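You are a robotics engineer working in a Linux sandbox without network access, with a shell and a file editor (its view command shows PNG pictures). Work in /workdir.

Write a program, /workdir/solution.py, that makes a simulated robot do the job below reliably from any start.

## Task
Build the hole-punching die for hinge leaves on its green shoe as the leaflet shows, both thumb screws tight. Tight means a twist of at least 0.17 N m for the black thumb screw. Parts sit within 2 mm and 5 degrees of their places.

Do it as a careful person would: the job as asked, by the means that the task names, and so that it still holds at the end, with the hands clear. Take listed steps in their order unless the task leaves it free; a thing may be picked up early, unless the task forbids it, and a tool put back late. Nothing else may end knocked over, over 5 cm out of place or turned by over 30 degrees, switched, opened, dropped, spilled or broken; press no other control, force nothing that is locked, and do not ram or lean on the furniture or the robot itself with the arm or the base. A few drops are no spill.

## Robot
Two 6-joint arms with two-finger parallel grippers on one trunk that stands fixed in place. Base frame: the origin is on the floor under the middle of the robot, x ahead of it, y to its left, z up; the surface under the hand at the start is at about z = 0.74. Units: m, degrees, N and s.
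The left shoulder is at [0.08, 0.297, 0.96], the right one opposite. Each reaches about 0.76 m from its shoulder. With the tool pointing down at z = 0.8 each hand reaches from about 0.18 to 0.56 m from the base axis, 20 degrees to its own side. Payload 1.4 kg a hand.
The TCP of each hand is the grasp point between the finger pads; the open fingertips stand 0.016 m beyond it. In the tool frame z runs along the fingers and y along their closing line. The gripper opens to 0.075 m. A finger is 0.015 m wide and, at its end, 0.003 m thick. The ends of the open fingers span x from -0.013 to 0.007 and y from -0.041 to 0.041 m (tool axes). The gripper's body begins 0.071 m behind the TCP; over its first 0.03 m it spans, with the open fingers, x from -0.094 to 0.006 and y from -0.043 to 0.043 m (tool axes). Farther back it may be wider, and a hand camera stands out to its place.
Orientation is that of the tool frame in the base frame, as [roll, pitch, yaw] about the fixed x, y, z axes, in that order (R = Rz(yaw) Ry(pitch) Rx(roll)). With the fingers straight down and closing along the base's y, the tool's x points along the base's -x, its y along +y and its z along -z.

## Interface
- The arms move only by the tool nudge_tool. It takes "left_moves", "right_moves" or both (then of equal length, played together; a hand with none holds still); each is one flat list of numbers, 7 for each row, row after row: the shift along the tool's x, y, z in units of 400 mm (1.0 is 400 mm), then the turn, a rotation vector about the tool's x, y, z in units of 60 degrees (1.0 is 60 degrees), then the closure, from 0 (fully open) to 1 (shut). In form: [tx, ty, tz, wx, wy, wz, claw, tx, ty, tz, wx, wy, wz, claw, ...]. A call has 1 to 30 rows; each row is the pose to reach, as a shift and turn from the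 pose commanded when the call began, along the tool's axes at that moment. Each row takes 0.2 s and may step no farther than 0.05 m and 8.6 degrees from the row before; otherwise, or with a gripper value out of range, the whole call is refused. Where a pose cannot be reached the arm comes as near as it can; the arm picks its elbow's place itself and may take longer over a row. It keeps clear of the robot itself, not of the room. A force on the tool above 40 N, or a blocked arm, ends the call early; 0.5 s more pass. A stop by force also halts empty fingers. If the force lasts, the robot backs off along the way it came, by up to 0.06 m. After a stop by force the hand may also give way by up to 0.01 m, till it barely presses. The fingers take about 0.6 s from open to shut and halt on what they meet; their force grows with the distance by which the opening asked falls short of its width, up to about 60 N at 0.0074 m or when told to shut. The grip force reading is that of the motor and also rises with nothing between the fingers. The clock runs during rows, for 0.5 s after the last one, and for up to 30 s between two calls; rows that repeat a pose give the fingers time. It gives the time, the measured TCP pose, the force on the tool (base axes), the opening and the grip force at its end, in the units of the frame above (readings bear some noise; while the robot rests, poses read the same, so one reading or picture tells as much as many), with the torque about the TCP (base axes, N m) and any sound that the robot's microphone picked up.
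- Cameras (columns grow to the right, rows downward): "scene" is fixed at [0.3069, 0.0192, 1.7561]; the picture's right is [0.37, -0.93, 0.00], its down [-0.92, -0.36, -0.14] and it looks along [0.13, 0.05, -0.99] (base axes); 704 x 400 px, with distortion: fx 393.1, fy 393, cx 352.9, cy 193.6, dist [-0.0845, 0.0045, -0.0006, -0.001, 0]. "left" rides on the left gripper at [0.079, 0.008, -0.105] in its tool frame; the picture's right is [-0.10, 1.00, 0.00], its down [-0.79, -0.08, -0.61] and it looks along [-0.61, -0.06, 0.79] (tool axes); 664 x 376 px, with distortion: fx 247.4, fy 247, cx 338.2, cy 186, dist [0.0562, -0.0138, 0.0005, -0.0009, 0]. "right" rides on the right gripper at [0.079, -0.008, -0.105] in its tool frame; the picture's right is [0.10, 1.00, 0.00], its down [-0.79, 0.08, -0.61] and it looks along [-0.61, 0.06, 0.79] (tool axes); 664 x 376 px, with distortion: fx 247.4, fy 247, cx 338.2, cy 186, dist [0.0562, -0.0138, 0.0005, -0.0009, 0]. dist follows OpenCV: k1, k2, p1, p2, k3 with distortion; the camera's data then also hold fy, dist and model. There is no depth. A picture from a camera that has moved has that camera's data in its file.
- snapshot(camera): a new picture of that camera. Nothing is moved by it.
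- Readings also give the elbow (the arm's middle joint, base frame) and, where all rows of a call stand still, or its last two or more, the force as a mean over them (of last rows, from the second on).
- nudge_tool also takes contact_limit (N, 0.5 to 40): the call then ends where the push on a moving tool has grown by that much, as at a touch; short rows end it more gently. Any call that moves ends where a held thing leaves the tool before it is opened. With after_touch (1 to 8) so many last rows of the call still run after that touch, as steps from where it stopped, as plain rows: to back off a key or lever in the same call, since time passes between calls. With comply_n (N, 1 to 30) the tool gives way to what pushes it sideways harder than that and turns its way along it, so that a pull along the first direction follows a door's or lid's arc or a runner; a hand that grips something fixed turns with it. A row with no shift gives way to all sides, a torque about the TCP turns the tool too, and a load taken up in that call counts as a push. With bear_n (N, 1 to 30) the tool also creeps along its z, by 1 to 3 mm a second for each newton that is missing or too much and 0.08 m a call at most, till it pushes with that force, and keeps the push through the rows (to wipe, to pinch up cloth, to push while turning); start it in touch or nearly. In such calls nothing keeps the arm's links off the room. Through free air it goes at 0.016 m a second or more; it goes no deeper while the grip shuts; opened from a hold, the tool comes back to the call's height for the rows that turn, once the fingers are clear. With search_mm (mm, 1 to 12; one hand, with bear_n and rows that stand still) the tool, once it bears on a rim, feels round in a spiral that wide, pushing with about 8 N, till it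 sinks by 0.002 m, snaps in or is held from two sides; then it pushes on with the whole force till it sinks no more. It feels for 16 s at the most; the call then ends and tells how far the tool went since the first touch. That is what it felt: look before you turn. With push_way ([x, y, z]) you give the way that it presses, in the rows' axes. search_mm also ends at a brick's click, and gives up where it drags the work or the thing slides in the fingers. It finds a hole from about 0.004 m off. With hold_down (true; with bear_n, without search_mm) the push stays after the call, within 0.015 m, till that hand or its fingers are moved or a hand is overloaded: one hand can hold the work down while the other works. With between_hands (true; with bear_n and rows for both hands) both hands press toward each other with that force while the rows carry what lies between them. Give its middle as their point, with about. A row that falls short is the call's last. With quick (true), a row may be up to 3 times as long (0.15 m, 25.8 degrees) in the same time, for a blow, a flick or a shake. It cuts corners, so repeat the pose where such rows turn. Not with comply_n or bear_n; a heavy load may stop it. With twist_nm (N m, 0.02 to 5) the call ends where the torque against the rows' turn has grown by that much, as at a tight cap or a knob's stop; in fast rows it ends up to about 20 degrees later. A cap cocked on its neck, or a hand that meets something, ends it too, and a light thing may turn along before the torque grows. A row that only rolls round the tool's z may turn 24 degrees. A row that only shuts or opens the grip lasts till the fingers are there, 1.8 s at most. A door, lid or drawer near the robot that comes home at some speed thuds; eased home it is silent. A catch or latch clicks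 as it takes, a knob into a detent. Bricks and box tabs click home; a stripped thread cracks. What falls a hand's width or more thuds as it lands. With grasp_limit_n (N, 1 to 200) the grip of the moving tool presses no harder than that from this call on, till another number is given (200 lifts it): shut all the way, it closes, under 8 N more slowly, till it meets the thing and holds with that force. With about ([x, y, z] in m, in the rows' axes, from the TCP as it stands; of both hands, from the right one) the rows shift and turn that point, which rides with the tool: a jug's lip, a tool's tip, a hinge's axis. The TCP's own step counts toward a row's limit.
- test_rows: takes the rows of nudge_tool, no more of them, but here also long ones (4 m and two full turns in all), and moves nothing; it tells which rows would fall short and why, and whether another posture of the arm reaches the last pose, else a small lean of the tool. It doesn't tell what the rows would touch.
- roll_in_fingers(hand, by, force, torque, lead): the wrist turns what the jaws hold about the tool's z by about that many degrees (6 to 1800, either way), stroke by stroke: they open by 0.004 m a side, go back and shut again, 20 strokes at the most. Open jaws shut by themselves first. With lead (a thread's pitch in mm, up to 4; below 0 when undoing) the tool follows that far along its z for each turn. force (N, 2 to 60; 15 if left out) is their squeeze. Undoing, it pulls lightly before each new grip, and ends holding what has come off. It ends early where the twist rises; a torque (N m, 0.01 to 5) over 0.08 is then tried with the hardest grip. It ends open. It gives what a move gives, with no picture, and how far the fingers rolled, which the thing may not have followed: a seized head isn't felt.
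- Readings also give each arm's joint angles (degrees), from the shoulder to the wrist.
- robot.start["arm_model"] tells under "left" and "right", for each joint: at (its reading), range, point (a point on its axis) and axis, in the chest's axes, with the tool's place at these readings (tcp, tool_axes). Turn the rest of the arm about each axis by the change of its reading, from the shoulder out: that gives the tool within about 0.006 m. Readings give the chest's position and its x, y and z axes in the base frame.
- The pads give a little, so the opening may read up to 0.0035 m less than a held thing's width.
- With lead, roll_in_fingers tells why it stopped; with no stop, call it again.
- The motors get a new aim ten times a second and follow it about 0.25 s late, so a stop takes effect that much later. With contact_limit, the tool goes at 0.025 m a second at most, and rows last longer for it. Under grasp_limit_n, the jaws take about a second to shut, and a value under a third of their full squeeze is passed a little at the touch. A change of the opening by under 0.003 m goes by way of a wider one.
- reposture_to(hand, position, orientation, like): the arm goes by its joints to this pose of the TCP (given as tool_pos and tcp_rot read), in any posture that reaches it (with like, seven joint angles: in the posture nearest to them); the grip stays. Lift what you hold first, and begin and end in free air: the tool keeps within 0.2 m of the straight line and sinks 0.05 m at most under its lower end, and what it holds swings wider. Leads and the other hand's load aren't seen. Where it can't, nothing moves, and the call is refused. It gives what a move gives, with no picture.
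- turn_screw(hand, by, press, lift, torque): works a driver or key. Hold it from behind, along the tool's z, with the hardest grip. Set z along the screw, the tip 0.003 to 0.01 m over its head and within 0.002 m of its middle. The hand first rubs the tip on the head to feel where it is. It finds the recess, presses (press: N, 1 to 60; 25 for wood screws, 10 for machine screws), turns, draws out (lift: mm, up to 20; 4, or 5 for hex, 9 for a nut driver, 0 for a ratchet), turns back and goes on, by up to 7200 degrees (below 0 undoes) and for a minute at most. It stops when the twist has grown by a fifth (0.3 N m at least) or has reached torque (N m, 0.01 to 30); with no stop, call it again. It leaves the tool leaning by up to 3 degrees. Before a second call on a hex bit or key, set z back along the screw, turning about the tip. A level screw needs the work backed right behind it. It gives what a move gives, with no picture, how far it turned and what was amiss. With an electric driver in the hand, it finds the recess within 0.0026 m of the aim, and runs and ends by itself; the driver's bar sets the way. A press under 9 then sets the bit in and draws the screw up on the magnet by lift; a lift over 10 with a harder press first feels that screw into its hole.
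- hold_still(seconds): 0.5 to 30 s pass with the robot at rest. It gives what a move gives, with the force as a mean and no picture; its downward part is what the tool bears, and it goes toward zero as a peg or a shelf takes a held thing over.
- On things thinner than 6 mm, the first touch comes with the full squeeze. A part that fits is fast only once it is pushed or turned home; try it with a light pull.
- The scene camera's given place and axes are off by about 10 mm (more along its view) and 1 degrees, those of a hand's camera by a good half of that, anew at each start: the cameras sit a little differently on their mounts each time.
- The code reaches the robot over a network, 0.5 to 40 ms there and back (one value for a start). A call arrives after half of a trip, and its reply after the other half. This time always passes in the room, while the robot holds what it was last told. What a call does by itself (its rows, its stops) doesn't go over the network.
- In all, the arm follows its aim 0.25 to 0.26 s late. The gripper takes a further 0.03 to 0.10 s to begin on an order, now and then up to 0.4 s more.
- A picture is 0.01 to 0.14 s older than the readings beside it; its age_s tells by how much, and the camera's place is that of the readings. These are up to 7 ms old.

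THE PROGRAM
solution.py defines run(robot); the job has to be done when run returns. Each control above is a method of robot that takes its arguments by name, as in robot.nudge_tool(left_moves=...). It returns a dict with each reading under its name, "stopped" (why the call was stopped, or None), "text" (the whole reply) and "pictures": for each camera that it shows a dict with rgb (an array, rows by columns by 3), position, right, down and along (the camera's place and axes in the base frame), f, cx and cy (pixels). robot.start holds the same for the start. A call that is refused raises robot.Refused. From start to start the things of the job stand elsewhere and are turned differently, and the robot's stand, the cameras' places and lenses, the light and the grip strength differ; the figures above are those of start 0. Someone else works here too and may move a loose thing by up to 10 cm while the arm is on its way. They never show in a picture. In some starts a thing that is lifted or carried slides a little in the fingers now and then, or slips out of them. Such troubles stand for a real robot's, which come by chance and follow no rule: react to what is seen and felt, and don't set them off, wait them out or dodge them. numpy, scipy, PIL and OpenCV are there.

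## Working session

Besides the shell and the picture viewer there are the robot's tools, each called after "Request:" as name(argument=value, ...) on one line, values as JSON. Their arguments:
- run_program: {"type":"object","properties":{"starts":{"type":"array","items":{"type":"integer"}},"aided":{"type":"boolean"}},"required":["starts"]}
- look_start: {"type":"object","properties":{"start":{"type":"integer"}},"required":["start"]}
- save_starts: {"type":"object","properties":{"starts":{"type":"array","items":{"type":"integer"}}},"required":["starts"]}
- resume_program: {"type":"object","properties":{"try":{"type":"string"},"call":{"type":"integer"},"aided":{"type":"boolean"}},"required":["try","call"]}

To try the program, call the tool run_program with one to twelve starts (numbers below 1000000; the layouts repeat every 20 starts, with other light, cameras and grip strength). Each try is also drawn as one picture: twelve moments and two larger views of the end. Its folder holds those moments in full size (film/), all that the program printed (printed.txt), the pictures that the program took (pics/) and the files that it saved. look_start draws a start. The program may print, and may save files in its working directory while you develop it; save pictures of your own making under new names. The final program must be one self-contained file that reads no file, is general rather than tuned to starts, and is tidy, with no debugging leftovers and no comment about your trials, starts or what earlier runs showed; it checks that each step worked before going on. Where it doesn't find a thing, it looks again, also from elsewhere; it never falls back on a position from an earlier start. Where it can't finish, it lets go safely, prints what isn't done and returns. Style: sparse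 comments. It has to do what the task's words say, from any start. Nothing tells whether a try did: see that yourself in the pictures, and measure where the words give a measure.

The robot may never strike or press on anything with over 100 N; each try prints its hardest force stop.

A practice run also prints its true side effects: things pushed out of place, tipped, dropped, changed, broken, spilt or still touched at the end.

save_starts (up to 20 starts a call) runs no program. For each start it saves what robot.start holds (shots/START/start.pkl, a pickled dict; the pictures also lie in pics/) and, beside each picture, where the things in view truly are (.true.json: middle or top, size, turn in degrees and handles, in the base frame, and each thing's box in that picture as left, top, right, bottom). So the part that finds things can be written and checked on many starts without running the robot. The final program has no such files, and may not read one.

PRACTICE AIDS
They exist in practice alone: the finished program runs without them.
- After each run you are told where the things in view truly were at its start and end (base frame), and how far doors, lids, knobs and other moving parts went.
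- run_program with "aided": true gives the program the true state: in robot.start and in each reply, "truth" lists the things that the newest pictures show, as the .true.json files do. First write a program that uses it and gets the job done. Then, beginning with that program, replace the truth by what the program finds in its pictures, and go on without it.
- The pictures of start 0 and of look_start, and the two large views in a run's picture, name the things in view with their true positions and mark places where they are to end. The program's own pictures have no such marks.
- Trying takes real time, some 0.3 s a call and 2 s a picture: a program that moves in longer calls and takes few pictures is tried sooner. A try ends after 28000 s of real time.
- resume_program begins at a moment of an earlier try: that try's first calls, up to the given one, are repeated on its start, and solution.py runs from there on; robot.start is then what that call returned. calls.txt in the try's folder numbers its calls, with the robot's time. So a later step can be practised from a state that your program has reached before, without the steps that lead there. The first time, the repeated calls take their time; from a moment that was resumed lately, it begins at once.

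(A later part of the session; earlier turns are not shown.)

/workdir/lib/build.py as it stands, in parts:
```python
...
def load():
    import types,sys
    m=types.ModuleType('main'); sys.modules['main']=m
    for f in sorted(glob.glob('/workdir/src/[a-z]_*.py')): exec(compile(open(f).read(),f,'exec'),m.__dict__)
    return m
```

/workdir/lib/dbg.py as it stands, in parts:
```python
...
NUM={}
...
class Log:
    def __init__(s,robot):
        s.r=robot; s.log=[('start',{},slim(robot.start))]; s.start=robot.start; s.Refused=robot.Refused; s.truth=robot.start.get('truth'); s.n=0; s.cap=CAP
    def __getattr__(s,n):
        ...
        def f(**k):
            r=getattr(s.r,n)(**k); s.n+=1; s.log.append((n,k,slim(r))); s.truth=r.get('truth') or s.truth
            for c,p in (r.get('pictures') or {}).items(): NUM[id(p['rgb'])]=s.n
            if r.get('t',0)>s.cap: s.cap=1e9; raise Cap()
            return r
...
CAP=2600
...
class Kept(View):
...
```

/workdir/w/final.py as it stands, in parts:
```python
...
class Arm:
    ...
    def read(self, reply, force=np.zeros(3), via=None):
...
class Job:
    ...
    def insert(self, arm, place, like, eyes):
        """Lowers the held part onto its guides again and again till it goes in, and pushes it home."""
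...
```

```bash
cd /workdir; cat src/f_job.py | tail -n +401
```

```text
            hover = carrying(body, top + hover_of(body) * UP, turn, like)
            onward = [arm.joints_for(*pose).q for pose in (hover, carrying(body, *place.home(), like))]
            self.travel(arm, *hover, onward)
            ring = circle(0, 0, 0, .008, 6)[:, :3] + 2 * MM * UP
            eyes = [arm] + [self.other(arm)] * self.watch(arm, (place.tops()[:, None] + ring).reshape(-1, 3), onward[::-1])
            self.sight_load(arm, eyes, 2, 4)
            p, R = carrying(body, *place.home(), like)
            if norm(p - arm.tool(State(onward[1], arm.state.lag, 0, arm.weight()))[0]) < 5 * MM:
                break
        if place.guides:
            self.insert(arm, place, like, eyes)
        else:
            arm.bear(arm.approach(*carrying(body, top - 2.5 * MM * UP, turn, like)))
            arm.ease()
        self.check_load(arm)
        self.let_go(arm)
        return eyes

    def insert(self, arm, place, like, eyes):
        """Lowers the held part onto its guides again and again till it goes in, and pushes it home."""
        body, tops = arm.held, place.tops()
        hunt, strays = Hunt(self.world.random, norm(tops[0] - tops[-1]) / 2), 0
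        for _ in range(16):
            (top, turn), aim = place.entry(), hunt.aim + arm.trim * [1, 1, not body.shape.round]
            pose = lambda p, up: carrying(body, p + aim * [1, 1, 0] + up * UP, rot(aim * UP) @ turn, like)
            depth = lambda: top[2] - body.point()[2]
            arm.bear(arm.approach(*pose(top, -2.5 * MM)))
            landed, blocked = place.offset(body), depth() < -3 * MM
            dev('print', '   landed', landed / [MM, MM, DEG], depth() / MM, 'aim', hunt.aim / [MM, MM, DEG], 'trim', arm.trim / [MM, MM, DEG])  # DEV
            if not blocked:
                arm.learn_trim(hunt.aim - landed)
            if blocked or hunt.distance(landed, hunt.aim) > 4 * MM:
                strays += 1
                if strays > 3:
                    break
            elif hunt.distance(landed, hunt.aim) > 1.8 * MM and depth() < 3.5 * MM:
                continue
            else:
                arm.press(4 if body.shape.round else 2.5)
                dev('print', '   pressed', place.offset(body) / [MM, MM, DEG], depth() / MM, arm.felt)  # DEV
                if depth() > 3.5 * MM:
                    home = place.home()[0]
                    arm.bear(arm.line((*pose(home, -3 * MM), 5 * MM)), 1.5)
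                    arm.press(7)
                    dev('print', '   pushed', (body.point() - home) / MM, arm.felt)  # DEV
                    if depth() > max(.75 * (top - home)[2], (top - home)[2] - 4 * MM):
                        return arm.ease()
            arm.ease()
            self.stir()
            self.sight_load(arm, eyes, .5, 1.5)
            dev('print', '   seen', place.offset(body) / [MM, MM, DEG], depth() / MM)  # DEV
            hunt.missed(place.offset(body))
        self.rise(arm)
        raise Trouble(f'the {body.kind} does not go in')

    def stir(self, scale=1):
        """Allows for the play of the parts that are in, which grows with their height."""
        for body in self.world.bodies:
            if body.seat:
                play = scale * (.15 + 10 * max(body.seat.point[2], 0))
                turn = scale * np.array([.4, .4, 0] if body.shape.round else [.1, .1, .3])
                body.loosen([play, play, .1], turn)
                body.tie(self.shoe, body.seat.point, [4 * play, 4 * play, 9], 2 * scale)

    def let_go(self, arm):
        body = arm.held
        opening = Station(body, *body.pose()[:2], 0, False).opening(*arm.tool()[:2])
        body.pass_to(None)
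        arm.held = None
        arm.grip(opening)
        self.rise(arm)

    def seat(self, arm, place):
        body = arm.held
        eyes = self.put(arm, place)
        if not body.shape.round and body.R[:, 1] @ self.shoe.R[:, 1] < 0:
            body.R = body.R @ yawed(180)
        self.stir()
        body.loosen(4, 4)
        body.tie(place.base, place.point, [1.2, 1.2, 2], 1.5)
        share = self.look(eyes, body)
        dev('print', '   left at', (body.p - place.home()[0]) / MM, lean(body.R[:, 2]))  # DEV
        if share < SEEN:
            raise self.lose(body)
        if not place.admit(body):
            raise Trouble(f'the {body.kind} is not home')

    def has_dropped_in(self, kind, place):
        """Looks whether a part that was lost near its place sits in it after all."""
        home = place.home()
        if kind not in self.missing() or not any(norm((trace - home[0])[:2]) < .04 for trace in self.traces):
            return False
        views = self.peer(home[0] + SHAPES[kind].height * UP, 3)
        self.stir()
        self.refit(views)
        body = self.world.add(kind, *place.home(), [1.5, 1.5, 2.5], 1.5)
        self.refit(views)
        dev('print', 'DROPPED IN?', body, [view.shares.get(body, 0) for view in views])  # DEV
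        dev('views', views, None)  # DEV
        if sum(view.shares.get(body, 0) > .45 for view in views) < 2 or not place.admit(body):
            self.world.bodies.remove(body)
        return body.seat is not None

    def put_down(self, arm, place):
        body = arm.held
        eyes = self.put(arm, place)
        body.loosen(2, 3)
        if self.look(eyes, body) < SEEN:
            raise self.lose(body)
        self.settle(body)

    # Tightening

    def swing_about(self, screw):
        """The hand, its grasp of a screw, and the spins through which it can turn it clockwise."""
        grasps, home = self.grasps['screw'], self.shoe.point(*screw.seat.point[:2], SCREW_HOME)
        cost = self.shaken(Station(screw, home, EYE, .02, True).costs(grasps)) + grasps.cost[:, None]
        options = []
        for span in (12, 9, 6, 3):
            worst = np.max([np.roll(cost, -k, 2) for k in range(span + 1)], 0)
            options += [(worst.flat[k] + 60 / span, span, *np.unravel_index(k, worst.shape)) for k in np.argsort(worst, None)[:5]]
        for cost, span, a, i, j in sorted(options):
            arm, spins = self.arms[a], np.linspace(j + span, j, 2 * span + 1) * 10
            grasp = [(turn @ grasps.p[i], turn @ grasps.R[i]) for turn in yawed(spins)]
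            self.regain(arm)
            if cost < NO_WAY and arm.allows([arm.joints_for(home + p, R).q for p, R in grasp[::span]]):
                dev('print', 'SWING', a, cost, span, lean(-grasps.R[i][:, 2]))  # DEV
                return arm, grasp
        raise Trouble('the hands find no way to turn the screw')

    def tighten(self, screw):
        """Turns a screw stroke by stroke till the fingers slip on it at a twist that is high enough."""
        arm, grasp = self.swing_about(screw)
        poses = lambda: [(np.r_[screw.seat.home()[0][:2], screw.p[2]] + p, R, .05) for p, R in grasp]
        opening, (p, R, _) = screw.shape.width + 14 * MM, poses()[0]
        arm.set_opening(opening)
        self.travel(arm, p + .02 * UP, R, arm.line(*poses())[::4])
        self.sight_screw(arm, screw)
        self.lower(arm, *poses()[0][:2])
        arm.bear(arm.line(*poses()[1:]))
        idle, twists = arm.twist, []
        for _ in range(480 // len(grasp)):
            arm.follow(arm.line(*poses()[::-1]), 2)
            self.sight_screw(arm, screw)
            arm.grip(0, min(32 + 10 * sum(t > .4 * TIGHT for t in twists[:-1]), 60))
            if not arm.spans(screw):
                arm.grip(opening)
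                raise Trouble('the fingers missed the screw')
            arm.bear(arm.line(*poses()[1:]), 3)
            twists.append(arm.twist - idle)
            dev('print', '   stroke', (screw.p - self.shoe.p) @ self.shoe.R / MM, twists[-1], arm.felt)  # DEV
            arm.ease()
            arm.grip(opening)
            if len(twists) > 1 and min(twists[-2:]) > TIGHT:
                break
        self.rise(arm)
        self.sight_screw(arm, screw)
        screw.tight = min(twists[-2:]) > TIGHT and screw.p[2] - self.shoe.p[2] < SCREW_HOME + 2 * MM
        if not screw.tight:
            raise Trouble('the screw does not come tight')

    def sight_screw(self, arm, screw):
        for scale in (1, 3):
            self.stir(scale)
            screw.loosen([0, 0, .6 * scale], 0)
            if self.look([arm], screw) > SEEN:
                return
        self.rise(arm)
        raise self.lose(screw)

    # Planning

    def shaken(self, cost):
        """After setbacks, chance has a say, so that another way is tried."""
        return cost + self.world.random.random(cost.shape) * min(self.setbacks, 3) * 1.5

    def attitude(self, arm, place):
        """The best orientation of the tool for leaving the held part at a place."""
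        grasps = Grasps.in_hand(arm.held)
        cost = self.shaken(place.station(arm.held).costs(grasps)[self.arms.index(arm), 0])
        p, R = (x[0] for x in grasps.at(*place.home()))
        for k in np.argsort(cost)[:12]:
            if cost[k] < NO_WAY and arm.allows([arm.joints_for(p[k], R[k]).q]):
                return R[k]
        raise Trouble(f'the hand finds no way to put the {arm.held.kind} down')

    def leaving(self, body, place, grasps, wanted=True):
        """Cost by arm and grasp of leaving a part at a place."""
        return place.station(body).costs(grasps, wanted).min(2) + grasps.cost

    def ways_on(self, body, seat, wanted=False):
        """Each stand with the cost by arm and grasp of leaving the part there, and of what then remains to do."""
        grasps = self.grasps[body.kind]
        onward = self.leaving(body, seat, grasps) if seat else np.where(grasps.cost < 8, 0, NO_WAY)[None]
        wanted = wanted | (onward.min(0) < min(onward.min() + 12, NO_WAY))
        ways = [(stand, self.leaving(body, stand, grasps, wanted)) for stand in stands_for(body)]
        return [(stand, cost, (cost + onward).min() + HOP) for stand, cost in ways]

    def fetch(self, bodies, seat):
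        """Takes up the part that is easiest to bring to the seat, by way of a stand if need be. Returns the hand or None."""
        grasps = self.grasps[bodies[0].kind]
        taking = np.array([Station(body, body.p, body.R, .03, True).costs(grasps) for body in bodies])
        onward = np.array([self.leaving(body, seat, grasps) if seat else np.full(taking.shape[1:3], NO_WAY) for body in bodies])
        cost = taking + onward[..., None]
        for k, body in enumerate(bodies):
            if taking[k].min() + HOP + 6 < min(cost.min(), NO_WAY):
                for _, there, remaining in self.ways_on(body, seat, taking[k].min((0, 2)) < NO_WAY):
                    cost[k] = np.minimum(cost[k], taking[k] + there[..., None] + remaining)
        cost += self.shaken(np.zeros((len(bodies), 2, 1, cost.shape[3]))) + self.shaken(np.zeros((cost.shape[2], 1))) / 2
        for _ in range(30):
            k, a, i, j = np.unravel_index(cost.argmin(), cost.shape)
            if cost.min() >= NO_WAY:
                break
            body, arm, grasp = bodies[k], self.arms[a], (grasps.spins[j] @ grasps.p[i], grasps.spins[j] @ grasps.R[i])
            self.regain(arm)
            if arm.allows([arm.joints_for(body.point(*grasp[0]), body.R @ grasp[1]).q]):
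                dev('print', 'TAKE', body, 'arm', a, 'cost', cost.min(), taking[k, a, i, j], 'tilt', lean(-(body.R @ grasp[1])[:, 2]))  # DEV
                self.take(body, arm, grasp)
                return arm
            cost[k, a, abs(grasps.R - grasps.R[i]).max((1, 2)) < .01, j] = NO_WAY
        return None

    def deliver(self, arm, seat):
        """Brings the held part to the seat, or to a stand from which that is easier."""
        body, grasps, a = arm.held, Grasps.in_hand(arm.held), self.arms.index(arm)
        best = self.leaving(body, seat, grasps)[a, 0] + 8 * body.misses if seat else NO_WAY, seat
        if best[0] > HOP + 6:
            for stand, _, remaining in self.ways_on(body, seat):
                if remaining < best[0]:
                    cost = self.shaken(self.leaving(body, stand, grasps))[a, 0] + remaining
                    best = min(best, (cost, stand), key=lambda way: way[0])
        dev('print', ' PUT cost', best[0], best[1] is seat or best[1].home()[0], body)  # DEV
        if best[0] < NO_WAY and body.misses < 5:
            (self.seat if best[1] is seat else self.put_down)(arm, best[1])
        elif body.misses:
            self.drop_off(arm)
        else:
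            self.rise(arm)
            self.sight_load(arm, [arm], 3, 8)
            raise Trouble(f'there is no place for the {body.kind} as it is held')

    def drop_off(self, arm):
        """Lowers the held part onto a clear spot of the table, however it hangs in the fingers."""
        body, points = arm.held, outer_points(arm)
        relief = Relief(self.world.lying())
        spots = corners(np.arange(.26, .5, .02), arm.side * np.arange(0, .37, .02), (TABLE,)).repeat(7, 0)
        R = tool_axes(np.resize(np.arange(-90, 91, 30), len(spots)), 0)
        p = spots - placed(points, 0 * spots, R)[..., 2].min(1, keepdims=True) * UP
        k = (depth_in(relief, placed(points, p, R), .02) * 1000 + posture_cost(arm, p, R, .03)).argmin()
        p, R = p[k] + depth_in(relief, placed(points, p[k], R[k]), 0) * UP, R[k]
        self.travel(arm, p + .025 * UP, R)
        arm.bear(arm.approach(p - 3 * MM * UP, R))
        arm.ease()
        self.let_go(arm)
        self.lose(body)

    def loose(self, kind=None):
        return [b for b in self.world.lying() if kind in (b.kind, None) and b.kind not in FIXTURES and not b.seat]

    def clear(self, bodies):
        """Moves aside what hems in these parts or, if there are none, the plate that may cover one."""
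        if bodies:
            gap = lambda other: min(solid.distance((b.point(*b.shape.centre) - other.p) @ other.R) for b in bodies for solid in other.shape.solids)
            hindering = sorted([b for b in self.loose() if b not in bodies and gap(b) < .05], key=gap)
        else:
            hindering = [b for b in self.loose() if not b.shape.round and lean(b.R[:, 2]) > 1]
        for body in hindering if self.setbacks or not bodies else ():
            spot = body.p.copy()
            arm = self.fetch([body], None)
            if arm:
                self.traces.append(spot)
                return self.deliver(arm, None)
        for body in bodies:
            self.review(body)
        self.setbacks += 3 * (not bodies)
        raise Trouble('it cannot be reached' if bodies else 'it is not to be seen')

    def review(self, body):
        """Looks at a part anew from nearby."""
        views = self.peer(body.point(*body.shape.centre), 3)
        body.loosen(2, 3)
        self.refit(views)
        dev('views', views, None)  # DEV
        if max(view.shares.get(body, 0) for view in views) > .48:
            self.settle(body)
        else:
            self.lose(body)

    def advance(self):
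        """Does the next move of the job."""
        if not self.open_seats():
            return self.tighten(next(b for b in self.world.all('screw') if not b.tight))
        kind, y, height, guide = self.open_seats()[0]
        guides = [g for g in self.world.all(guide) if not (SHAPES[kind].round and g.shape.round) or g.seat.point[1] == y * MM]
        seat = Place(self.shoe, np.array([0, y, height]) * MM, guides=guides)
        for arm in self.arms:
            if arm.held:
                self.check_load(arm)
                self.regain(arm)
                return self.deliver(arm, seat if arm.held.kind == kind else None)
        if self.has_dropped_in(kind, seat):
            return self.traces.clear()
        if self.traces or not self.loose(kind):
            self.seek(kind)
        bodies = self.loose(kind)
        in_the_way = [b for b in bodies if b.point(*b.shape.centre)[2] > SHOE_TOP and (abs(b.p - self.shoe.p)[:2] < [.04, .098]).all()]
        if not bodies or not self.fetch(in_the_way or bodies, seat):
            self.clear(in_the_way or bodies)

    def open_seats(self):
        """The kinds, heights, guides and places of the parts that are not yet in, in the leaflet's order."""
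        filled = {(b.kind, round(b.seat.point[1] / MM)) for b in self.world.bodies if b.seat}
        return [(kind, y, height, guide) for kind, places, height, guide in STEPS for y in places if (kind, y) not in filled]

    def undone(self):
        slack = [f'tightening the screw at {b.seat.point[1] / MM:.0f} mm' for b in self.world.all('screw') if b.seat and not b.tight]
        return [f'the {kind} at {y} mm' for kind, y, *_ in self.open_seats()] + slack

    def build(self):
        self.survey()
        dev('checkpoint', self, 'survey')  # DEV
        while self.undone():
            before, self.setbacks = self.undone(), 0
            for _ in range(24):
                try:
                    self.advance()
                except (Trouble, self.robot.Refused) as trouble:
                    dev('print', 'TROUBLE', trouble)  # DEV
                    self.setbacks += 1
                    self.patience -= 1
                    for arm in self.arms:
                        if arm.held:
                            arm.held.misses += 1
                    if self.setbacks > 9 or not self.patience:
                        raise Trouble(str(trouble))
                if self.undone() != before:
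                    dev('checkpoint', self, before[0][4:].replace('tening the ', ''))  # DEV
                    break
            else:
                raise Trouble('moving it about does not help')

    def retire(self):
        """Puts down what is still held, and takes the hands away."""
        for arm in self.arms:
            for step in (lambda: arm.held and self.deliver(arm, None), lambda: arm.held and self.drop_off(arm), lambda: self.park(arm)):
                try:
                    step()
                except (Trouble, self.robot.Refused) as trouble:
                    print(f'The {arm.name} hand: {trouble}.')


def run(robot):
    job = Job(robot)
    try:
        job.build()
        print('The die is built and both screws are tight.')
    except (Trouble, robot.Refused) as trouble:
        print(f'Stopped: {trouble}. Not done: {", ".join(job.undone())}.')
    job.retire()
```

```bash
cd /workdir; head -30 runs/027_start5/calls.txt | cut -c1-150; ls runs/027_start5/pics | head -20; cat w/dev_solution.py; cat w/s.sh; cat w/v.py; cat w/sv.py
```

```text
1 1.2 s reposture_to
2 2.7 s reposture_to
3 6.3 s nudge_tool
4 8.2 s nudge_tool
5 11.4 s nudge_tool
6 12.6 s nudge_tool
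7 15.6 s nudge_tool
8 18.6 s nudge_tool
9 19.7 s nudge_tool
10 22.7 s nudge_tool
11 25.7 s nudge_tool
12 26.8 s nudge_tool
13 29.8 s nudge_tool
14 32.4 s nudge_tool
15 33.5 s nudge_tool
16 36.5 s nudge_tool
17 37.7 s nudge_tool
18 40.6 s nudge_tool
19 43.6 s nudge_tool
20 44.8 s nudge_tool
21 47.8 s nudge_tool
22 50.8 s nudge_tool
23 51.9 s nudge_tool
24 54.4 s nudge_tool
25 57.4 s nudge_tool
26 60.4 s nudge_tool
27 61.6 s nudge_tool
28 64.5 s nudge_tool
29 67.5 s nudge_tool
30 68.6 s nudge_tool
000_left.json
000_left.png
000_right.json
000_right.png
000_scene.json
000_scene.png
import sys; sys.path.insert(0,'/workdir/lib')
from dbg import *
def run(robot): dev_run(robot)
#!/bin/bash
# short summary of a run
for r in "$@"; do echo "== $r"; awk '/landed/{n++} /lower/{m++} /TAKE/{c=c" "$(NF-3)} /SEEK/{s++} /TROUBLE|Error|^END|Stopped|hand:|^TRUTH|DROPPED/{printf "\n  !%s\n", substr($0,1,150)} /checkpoint/{gsub(/:/,"",$0); printf "%s%s[L%d G%d%s%s] ", $2, ($3=="plate"?"P":""), n, m, c, (s?" S"s:""); n=0; m=0; c=""; s=0}' /workdir/runs/$r/out.txt | grep -v '^$'; done
# python w/v.py RUN list | RUN i,j,k [y z | kind] [half] [scale]
import sys; sys.path.insert(0,'/workdir/lib')
from dbg import *
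V=kept(sys.argv[1])
if sys.argv[2]=='list': print([v.tag for v in V]); sys.exit()
idx=[]
for s in sys.argv[2].split(','):
    if s[0]=='t':
        a,b=map(float,s[1:].split('-')); idx+=[i for i,v in enumerate(V) if a<=float(v.tag.split('t')[-1])<=b]
    else: idx.append(int(s))
opt=dict(a.split('=') for a in sys.argv[3:]); half=int(opt.get('h',60)); s=int(opt.get('s',3)); ims=[]
for i in idx:
    v=V[i]; shoe=[b for b in v.bodies if b[0]=='shoe'][0]
    if 'y' in opt: at=shoe[1]+shoe[2]@[0,float(opt['y'])*MM,float(opt.get('z',10))*MM]
    elif 'at' in opt: at=np.array(eval(opt['at']))
    elif 'tcp' in opt: at=v.tool[0]+v.tool[1]@[0,0,float(opt['tcp'])*MM]
    else: at=None
    ims.append(show(v,s if at is not None else int(opt.get('s',1)),at,(half,int(opt.get('hv',half))),opt.get('d','1')=='1',float(opt.get('g',1))))
grid(ims,int(opt.get('n',4 if at is not None else 2)))
# offline replay of the first survey stage
import sys; sys.path.insert(0,'/workdir/w')
from map import *
import io,contextlib
def pictures(run):
    log=pickle.load(open(f'/workdir/runs/{run}/log.pkl','rb'))
    class Rb: start=log[0][2]
    job=Job(Rb); A={a.name:a for a in job.arms}; V={n:[] for n in A}
    notes=[k['view'] for n,k,r in log if n=='note' and 'view' in k][:12]
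    for n,k,r in log[1:]:
        if n in('nudge_tool','reposture_to'):
            for s in A:
                if s+'_moves' in k or k.get('hand')==s: A[s].read(r)
        if n=='snapshot' and k['camera'] in A and len(V[k['camera']])<6:
            a=A[k['camera']]
            if 'pictures' in r: pic=r['pictures'][a.name]
            else:
                v=min([v for v in notes if v['side']==a.name],key=lambda v:norm(v['tool'][0]-a.tool()[0])+.1*norm(v['tool'][1]-a.tool()[1]))
                pic=dict(rgb=v['rgb'],f=v['focal'][0],fy=v['focal'][1],cx=v['centre'][0],cy=v['centre'][1],dist=v['dist'])
            V[a.name].append(View(pic,a))
        if all(len(v)==6 for v in V.values()): break
    return job,V
class Rb0: start=pickle.load(open('/workdir/shots/0/start.pkl','rb'))
def survey(run):
    f=f'/workdir/w/sv_{run}.pkl'
    if not os.path.exists(f):
        job,V=pictures(run); pickle.dump({n:[(v.rgb,v.focal,v.centre,v.dist,v.state.q,v.state.lag,v.state.opening) for v in V[n]] for n in V},open(f,'wb'))
    D=pickle.load(open(f,'rb'))
    job=Job(Rb0); views=[]
    for a in job.arms:
        own=[]
        for rgb,fo,c,d,q,lag,op in D[a.name]:
            a.state=State(q,lag,op,np.zeros(3)); own.append(View(dict(rgb=rgb,f=fo[0],fy=fo[1],cx=c[0],cy=c[1],dist=d),a))
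        a.calibrate_mount(own); views+=own
    views=sorted(views, key=lambda view: -colour_match('shoe', view.image[:int(view.gripper_row):4, ::4]).sum())
    job.sweep=lambda shift:views; job.seek=lambda *a:None
    for a in job.arms: a.reposture=lambda q:None
    job.survey(); return job,views
def judge(run,job):
    T=layout(int(run.split('start')[1])%20); pil=min([t['centre'] for t in T if t['name']=='guide pillar'],key=lambda c:c[1])
    sh=np.array([pil[0]-.03,pil[1]-.295,.762]); o=run[4:]
    fix=lambda p:(p-job.shoe.p)@job.shoe.R+sh
    for k in ('rack','tray','leaflet'): o+=' %s%s'%(k[0],((fix(job.world.all(k)[0].p)-sh)[:2]*1000).round().astype(int))
    left=list(T)
    for b in job.loose():
        m=fix(b.point(*b.shape.centre)); t=[t for t in left if NAMES[t['name']]==b.kind and norm(m-t['centre'])<.012]
        if t:
            left.remove(t[0])
            if norm(m-t[0]['centre'])>.005 or abs(lean(b.R[:,2])-t[0]['tilt'])>5: o+=' ~%s%s%.0f'%(b.kind,((m-t[0]['centre'])*1000).round(),lean(b.R[:,2])-t[0]['tilt'])
        else: o+=' +%s%s'%(b.kind,m.round(2)) if not (b.kind=='screw' and len(job.world.all('screw'))>sum(NAMES[t['name']]=='screw' for t in T) and not any(NAMES[t['name']]=='screw' and norm(m-t['centre'])<.05 for t in T)) else ' (screw)'
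    o+=''.join(' -%s%s'%(NAMES[t['name']],t['centre'][:2]) for t in left)+' traces %d'%len(job.traces)
    return o
RUNS=[os.path.basename(r) for p in('016','017','023') for r in sorted(glob.glob(f'/workdir/runs/{p}_*'))]+['019_start0']
def one(run):
    t=time.time()
    try:
        job,views=survey(run); return judge(run,job)+' %.0fs'%(time.time()-t)
    except Exception as e: return run+' '+repr(e)
if __name__=='__main__':
    with multiprocessing.Pool(2) as P:
        for o in P.imap(one,sys.argv[1:] or RUNS): print(o,flush=True)
```

```bash
cd /workdir; head -24 runs/022_start5/calls.txt | cut -c1-150; ls runs/022_start5/pics | grep png | head -24 | tr '\n' ' '; echo; grep -c snapshot runs/022_start5/calls.txt; ls runs/022_start5/pics | grep -c png; grep snapshot runs/022_start5/calls.txt | tail -4;  ls runs/022_start5/pics | grep png | sort -n| tail -5; grep -c test_rows runs/022_start5/calls.txt; df -h /workdir | tail -1; du -sh runs
```

```text
1 2.2 s reposture_to
2 3.7 s reposture_to
3 5.4 s nudge_tool
4 5.5 s snapshot
5 8.2 s nudge_tool
6 8.3 s snapshot
7 11.5 s nudge_tool
8 11.5 s snapshot
9 14.5 s nudge_tool
10 14.5 s snapshot
11 17.3 s nudge_tool
12 17.4 s snapshot
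13 20.4 s nudge_tool
14 20.4 s snapshot
15 23.2 s nudge_tool
16 25.1 s nudge_tool
17 25.1 s snapshot
18 27.9 s nudge_tool
19 27.9 s snapshot
20 31.1 s nudge_tool
21 31.2 s snapshot
22 34.1 s nudge_tool
23 34.2 s snapshot
24 37.0 s nudge_tool
000_left.png 000_right.png 000_scene.png 005_left.png 007_left.png 010_left.png 012_left.png 015_left.png 017_left.png 021_right.png 023_right.png 026_right.png 028_right.png 031_right.png 033_right.png 040_left.png 043_left.png 047_left.png 051_left.png 055_left.png 060_right.png 064_right.png 068_right.png 071_right.png 
196
199
777 1608.1 s snapshot
783 1624.3 s snapshot
789 1640.5 s snapshot
795 1656.8 s snapshot
831_right.png
837_right.png
843_right.png
849_right.png
855_right.png
85
/dev/vda        252G  4.9G   77G   6% /
3.2G	runs
```

```bash
cd /workdir; cat >> lib/dbg.py <<'EOF'
import functools,glob
@functools.lru_cache(64)
def picfiles(run): return [f for f in sorted(glob.glob(f'/workdir/runs/{run}/pics/*.png'),key=lambda f:int(os.path.basename(f).split('_')[0])) if not os.path.basename(f).startswith('000')]
def picture(run,k): return cv2.imread(picfiles(run)[k])[...,::-1].copy()
Kept.rgb=property(lambda s:s.__dict__['rgb'] if 'rgb' in s.__dict__ else picture(s.run,s.call))
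EOF
python - <<'EOF'
import sys; sys.path.insert(0,'/workdir/lib')
t=open('/workdir/lib/dbg.py').read()
t=t.replace("s.n=0; s.cap=CAP","s.n=0; s.cap=CAP; s.shots=0")
t=t.replace("for c,p in (r.get('pictures') or {}).items(): NUM[id(p['rgb'])]=s.n","for c,p in (r.get('pictures') or {}).items(): NUM[id(p['rgb'])]=s.shots; s.log[-1][2]['shot']=s.shots; s.log[-1][2]['lens']={k:v for k,v in p.items() if k!='rgb'}; s.shots+=1")
open('/workdir/lib/dbg.py','w').write(t)
t=open('/workdir/w/sv.py').read()
t=t.replace("""            if 'pictures' in r: pic=r['pictures'][a.name]
""","""            if 'pictures' in r: pic=r['pictures'][a.name]
            elif 'shot' in r: pic=dict(r['lens'],rgb=picture(run,r['shot']))
""")
open('/workdir/w/sv.py','w').write(t)
import pickle
log=pickle.load(open('/workdir/runs/022_start5/log.pkl','rb'))
print([ (n,list(r.keys())[:40]) for n,k,r in log[1:5]])
EOF
python - <<'EOF'
import sys; sys.path.insert(0,'/workdir/lib')
from dbg import *
log=pickle.load(open('/workdir/runs/022_start5/log.pkl','rb'))
V=[k['view'] for n,k,r in log if n=='note' and 'view' in k]
print(len(V),len(picfiles('022_start5')))
print([int(abs(V[i]['rgb'].astype(int)-picture('022_start5',i)).max()) for i in range(len(V)-4,len(V))])
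EOF
cp w/dev_solution.py solution.py; cat w/map.py | head -30
```

```text
[('reposture_to', ['stopped', 'text', 't', 'left_tool_pos', 'left_tcp_rot', 'left_wrist_force', 'left_torque', 'left_grip_width', 'left_grasp_force', 'left_joint angles', 'left_elbow', 'right_tool_pos', 'right_tcp_rot', 'right_wrist_force', 'right_torque', 'right_grip_width', 'right_grasp_force', 'right_joint angles', 'right_elbow', 'chest position', 'chest axes']), ('reposture_to', ['stopped', 'text', 't', 'left_tool_pos', 'left_tcp_rot', 'left_wrist_force', 'left_torque', 'left_grip_width', 'left_grasp_force', 'left_joint angles', 'left_elbow', 'right_tool_pos', 'right_tcp_rot', 'right_wrist_force', 'right_torque', 'right_grip_width', 'right_grasp_force', 'right_joint angles', 'right_elbow', 'chest position', 'chest axes']), ('nudge_tool', ['stopped', 'text', 't', 'left_tool_pos', 'left_tcp_rot', 'left_wrist_force', 'left_torque', 'left_grip_width', 'left_grasp_force', 'left_joint angles', 'left_elbow', 'right_tool_pos', 'right_tcp_rot', 'right_wrist_force', 'right_torque', 'right_grip_width', 'right_grasp_force', 'right_joint angles', 'right_elbow', "left joints allow a turn about the tool's z of", 'chest position', 'chest axes']), ('note', [])]
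196 196
[0, 0, 0, 0]
import sys; sys.path.insert(0,'/workdir/lib'); sys.path.insert(0,'/workdir/w')
from dbg import *
import json,glob
def layout(i):
    T={}
    for f in glob.glob(f'/workdir/shots/{i}/pics/*.true.json'):
        for t in json.load(open(f))['things']: T[t['name'],tuple(t['centre'])]=t
    return list(T.values())
COL={'pillar':(120,120,120),'dowel':(160,160,160),'spring':(255,0,0),'bush':(220,170,0),'punch':(0,160,160),'screw':(0,0,0),'die plate':(40,40,40),'punch plate':(190,190,200),'top plate':(0,0,255)}
if __name__=='__main__':
  ims=[]
  for i in range(20):
    T=layout(i); im=np.full((260,400,3),255,np.uint8); S=400
    px=lambda x,y:(int(200-y*S),int(260-(x-.15)*S))
    pil=min([t['centre'] for t in T if t['name']=='guide pillar'],key=lambda c:c[1]); sh=np.array([pil[0]-.03,pil[1]-.295])
    def box(c,hx,hy,col,yaw=0,th=1):
        P=(corners((-hx,hx),(-hy,hy),(0,))[[0,1,3,2]]@yawed(yaw).T)[:,:2]+c[:2]
        cv2.polylines(im,[np.array([px(*p) for p in P])],True,col,th)
    box(sh,.04,.098,(0,160,0)); box(sh,.05,.125,(0,160,0)); box(sh+[-.02,.283],.075,.105,(160,100,0)); box(sh+[-.056,-.266],.11,.095,(160,100,0))
    for t in T:
        k=NAMES.get(t['name']); c=np.array(t['centre'])
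        if k is None: print(i,t); continue
        if 'plate' in k: box(c,t['size'][0]/2,t['size'][1]/2,COL[k],t['yaw'],1+(t['tilt']>0))
        else: cv2.circle(im,px(*c[:2]),max(2,int(SHAPES[k].radius*S)),COL[k],-1 if t['tilt']<3 else 1)
        if t['tilt']>0: cv2.putText(im,str(t['tilt']),px(*c[:2]),0,.4,(255,0,255))
    cv2.putText(im,f'{i} n={len(T)}',(3,14),0,.5,(0,0,0)); cv2.rectangle(im,(0,0),(399,259),(0,0,0))
    ims.append(im)
  grid(ims,4)
```

Request:
run_program(starts=[41,47,53,57,58,59,44,51,52,46,43,40], aided=true)

```text
start 41: the simulator could not run this start; take another

start 47: the simulator could not run this start; take another

start 53: the simulator could not run this start; take another

start 57: the program did not end by itself; ended at 41 s after 28 calls; force stops 0; side effects: none; picture: runs/028_start57/film.png
truly, at the start (base frame, m): guide pillar middle [0.535, 0.43, 0.794], turned -90.0 degrees; dowel middle [0.535, 0.32, 0.766], turned -90.0 degrees; red die spring middle [0.363, 0.091, 0.763], turned -158.0 degrees; guide pillar middle [0.535, 0.37, 0.794], turned -90.0 degrees; dowel middle [0.535, 0.275, 0.766], turned -90.0 degrees; red die spring middle [0.364, 0.272, 0.763], turned -26.0 degrees; black die plate middle [0.44, -0.169, 0.763], turned -91.0 degrees; gold die bush middle [0.351, 0.035, 0.749], turned -174.0 degrees; hole punch middle [0.634, 0.251, 0.76], turned 140.0 degrees; gold die bush middle [0.428, 0.008, 0.749], turned 1.0 degrees; hole punch middle [0.738, 0.294, 0.76], turned 108.0 degrees; gold die bush middle [0.335, -0.16, 0.749], turned -176.0 degrees; hole punch middle [0.632, 0.363, 0.76], turned 151.0 degrees; silver punch plate middle [0.514, -0.186, 0.763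], turned -90.0 degrees; blue top plate middle [0.628, -0.183, 0.753], turned 87.0 degrees; black thumb screw middle [0.37, 0.178, 0.759], turned 10.0 degrees
truly, at the end (base frame, m): guide pillar middle [0.535, 0.43, 0.794], turned -90.0 degrees; dowel middle [0.535, 0.32, 0.766], turned -90.0 degrees; red die spring middle [0.363, 0.091, 0.763], turned -158.0 degrees; guide pillar middle [0.535, 0.37, 0.794], turned -90.0 degrees; dowel middle [0.535, 0.275, 0.766], turned -90.0 degrees; red die spring middle [0.364, 0.272, 0.763], turned -26.0 degrees; black die plate middle [0.44, -0.169, 0.763], turned -91.0 degrees; gold die bush middle [0.351, 0.035, 0.749], turned -174.0 degrees; hole punch middle [0.634, 0.251, 0.76], turned 140.0 degrees; gold die bush middle [0.428, 0.008, 0.749], turned 1.0 degrees; hole punch middle [0.738, 0.294, 0.76], turned 108.0 degrees; gold die bush middle [0.335, -0.16, 0.749], turned -176.0 degrees; hole punch middle [0.632, 0.363, 0.76], turned 151.0 degrees; silver punch plate middle [0.514, -0.186, 0.763], turned -90.0 degrees; blue top plate middle [0.628, -0.183, 0.753], turned 87.0 degrees; black thumb screw middle [0.37, 0.178, 0.759], turned 10.0 degrees

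start 58: the simulator could not run this start; take another

start 59: the simulator could not run this start; take another

start 44: the simulator could not run this start; take another

start 51: the simulator could not run this start; take another

start 52: the simulator could not run this start; take another

start 46: the simulator could not run this start; take another

start 43: the simulator could not run this start; take another

start 40: the simulator could not run this start; take another
```

```bash
cd /workdir; ls -la runs | tail -16; ls runs/028*/; cat runs/028_start57/printed.txt | tail; tail -5 runs/028_start57/out.txt; tail -3 runs/028_start57/calls.txt; free -m; ps aux --sort=-rss | head -8 | cut -c1-200; cat /sys/fs/cgroup/memory.events /sys/fs/cgroup/memory.max /sys/fs/cgroup/memory.peak 2>/dev/null; dmesg 2>/dev/null | tail -20
```

```text
drwxr-xr-x  4 agent agent 4096 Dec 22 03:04 026_start7
drwxr-xr-x  4 agent agent 4096 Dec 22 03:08 027_start4
drwxr-xr-x  4 agent agent 4096 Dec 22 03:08 027_start5
drwxr-xr-x  4 agent agent 4096 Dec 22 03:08 027_start7
drwxr-xr-x  4 agent agent 4096 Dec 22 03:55 028_start40
drwxr-xr-x  4 agent agent 4096 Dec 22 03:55 028_start41
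drwxr-xr-x  4 agent agent 4096 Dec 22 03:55 028_start43
drwxr-xr-x  4 agent agent 4096 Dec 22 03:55 028_start44
drwxr-xr-x  4 agent agent 4096 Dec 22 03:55 028_start46
drwxr-xr-x  4 agent agent 4096 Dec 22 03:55 028_start47
drwxr-xr-x  4 agent agent 4096 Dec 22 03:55 028_start51
drwxr-xr-x  4 agent agent 4096 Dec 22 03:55 028_start52
drwxr-xr-x  4 agent agent 4096 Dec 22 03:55 028_start53
drwxr-xr-x  4 agent agent 4096 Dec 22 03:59 028_start57
drwxr-xr-x  4 agent agent 4096 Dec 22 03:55 028_start58
drwxr-xr-x  4 agent agent 4096 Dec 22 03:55 028_start59
runs/028_start40/:
out.txt
pics
printed.txt
solution.py

runs/028_start41/:
out.txt
pics
printed.txt
solution.py

runs/028_start43/:
out.txt
pics
printed.txt
solution.py

runs/028_start44/:
out.txt
pics
printed.txt
solution.py

runs/028_start46/:
out.txt
pics
printed.txt
solution.py

runs/028_start47/:
out.txt
pics
printed.txt
solution.py

runs/028_start51/:
out.txt
pics
printed.txt
solution.py

runs/028_start52/:
out.txt
pics
printed.txt
solution.py

runs/028_start53/:
out.txt
pics
printed.txt
solution.py

runs/028_start57/:
calls.txt
film
film.png
out.txt
pics
printed.txt
solution.py

runs/028_start58/:
out.txt
pics
printed.txt
solution.py

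runs/028_start59/:
out.txt
pics
printed.txt
solution.py
  41 shoe []
  41 shoe []
  41 rack [0.60 0.60]
  41 tray [0.53 0.53]
  41 leaflet [0.84 0.84]
26 38.6 s nudge_tool
27 38.6 s snapshot
28 41.4 s nudge_tool
               total        used        free      shared  buff/cache   available
Mem:            3984         299        3764          13          88        3684
Swap:              0           0           0
USER       PID %CPU %MEM    VSZ   RSS TTY      STAT START   TIME COMMAND
root         1  0.4  0.3  68568 14208 ?        S<Ll Dec21   2:32 /process_api --firecracker-init --addr 0.0.0.0:2024 --max-ws-buffer-size 32768 --block-local-connections --log-vsock-port 5002 --contro
agent     7232  0.0  0.1   7112  4216 ?        R    04:09   0:00 ps aux --sort=-rss
agent     7234  0.0  0.0   7696  3412 ?        S    04:09   0:00 cut -c1-200
agent      448  0.0  0.0   6060  3360 ?        Ss   Dec21   0:01 bash /dev/fd/3
agent     7220  0.0  0.0   6060  3352 ?        S    04:09   0:00 bash /dev/fd/3
agent     7233  0.0  0.0   7696  3260 ?        S    04:09   0:00 head -8
```

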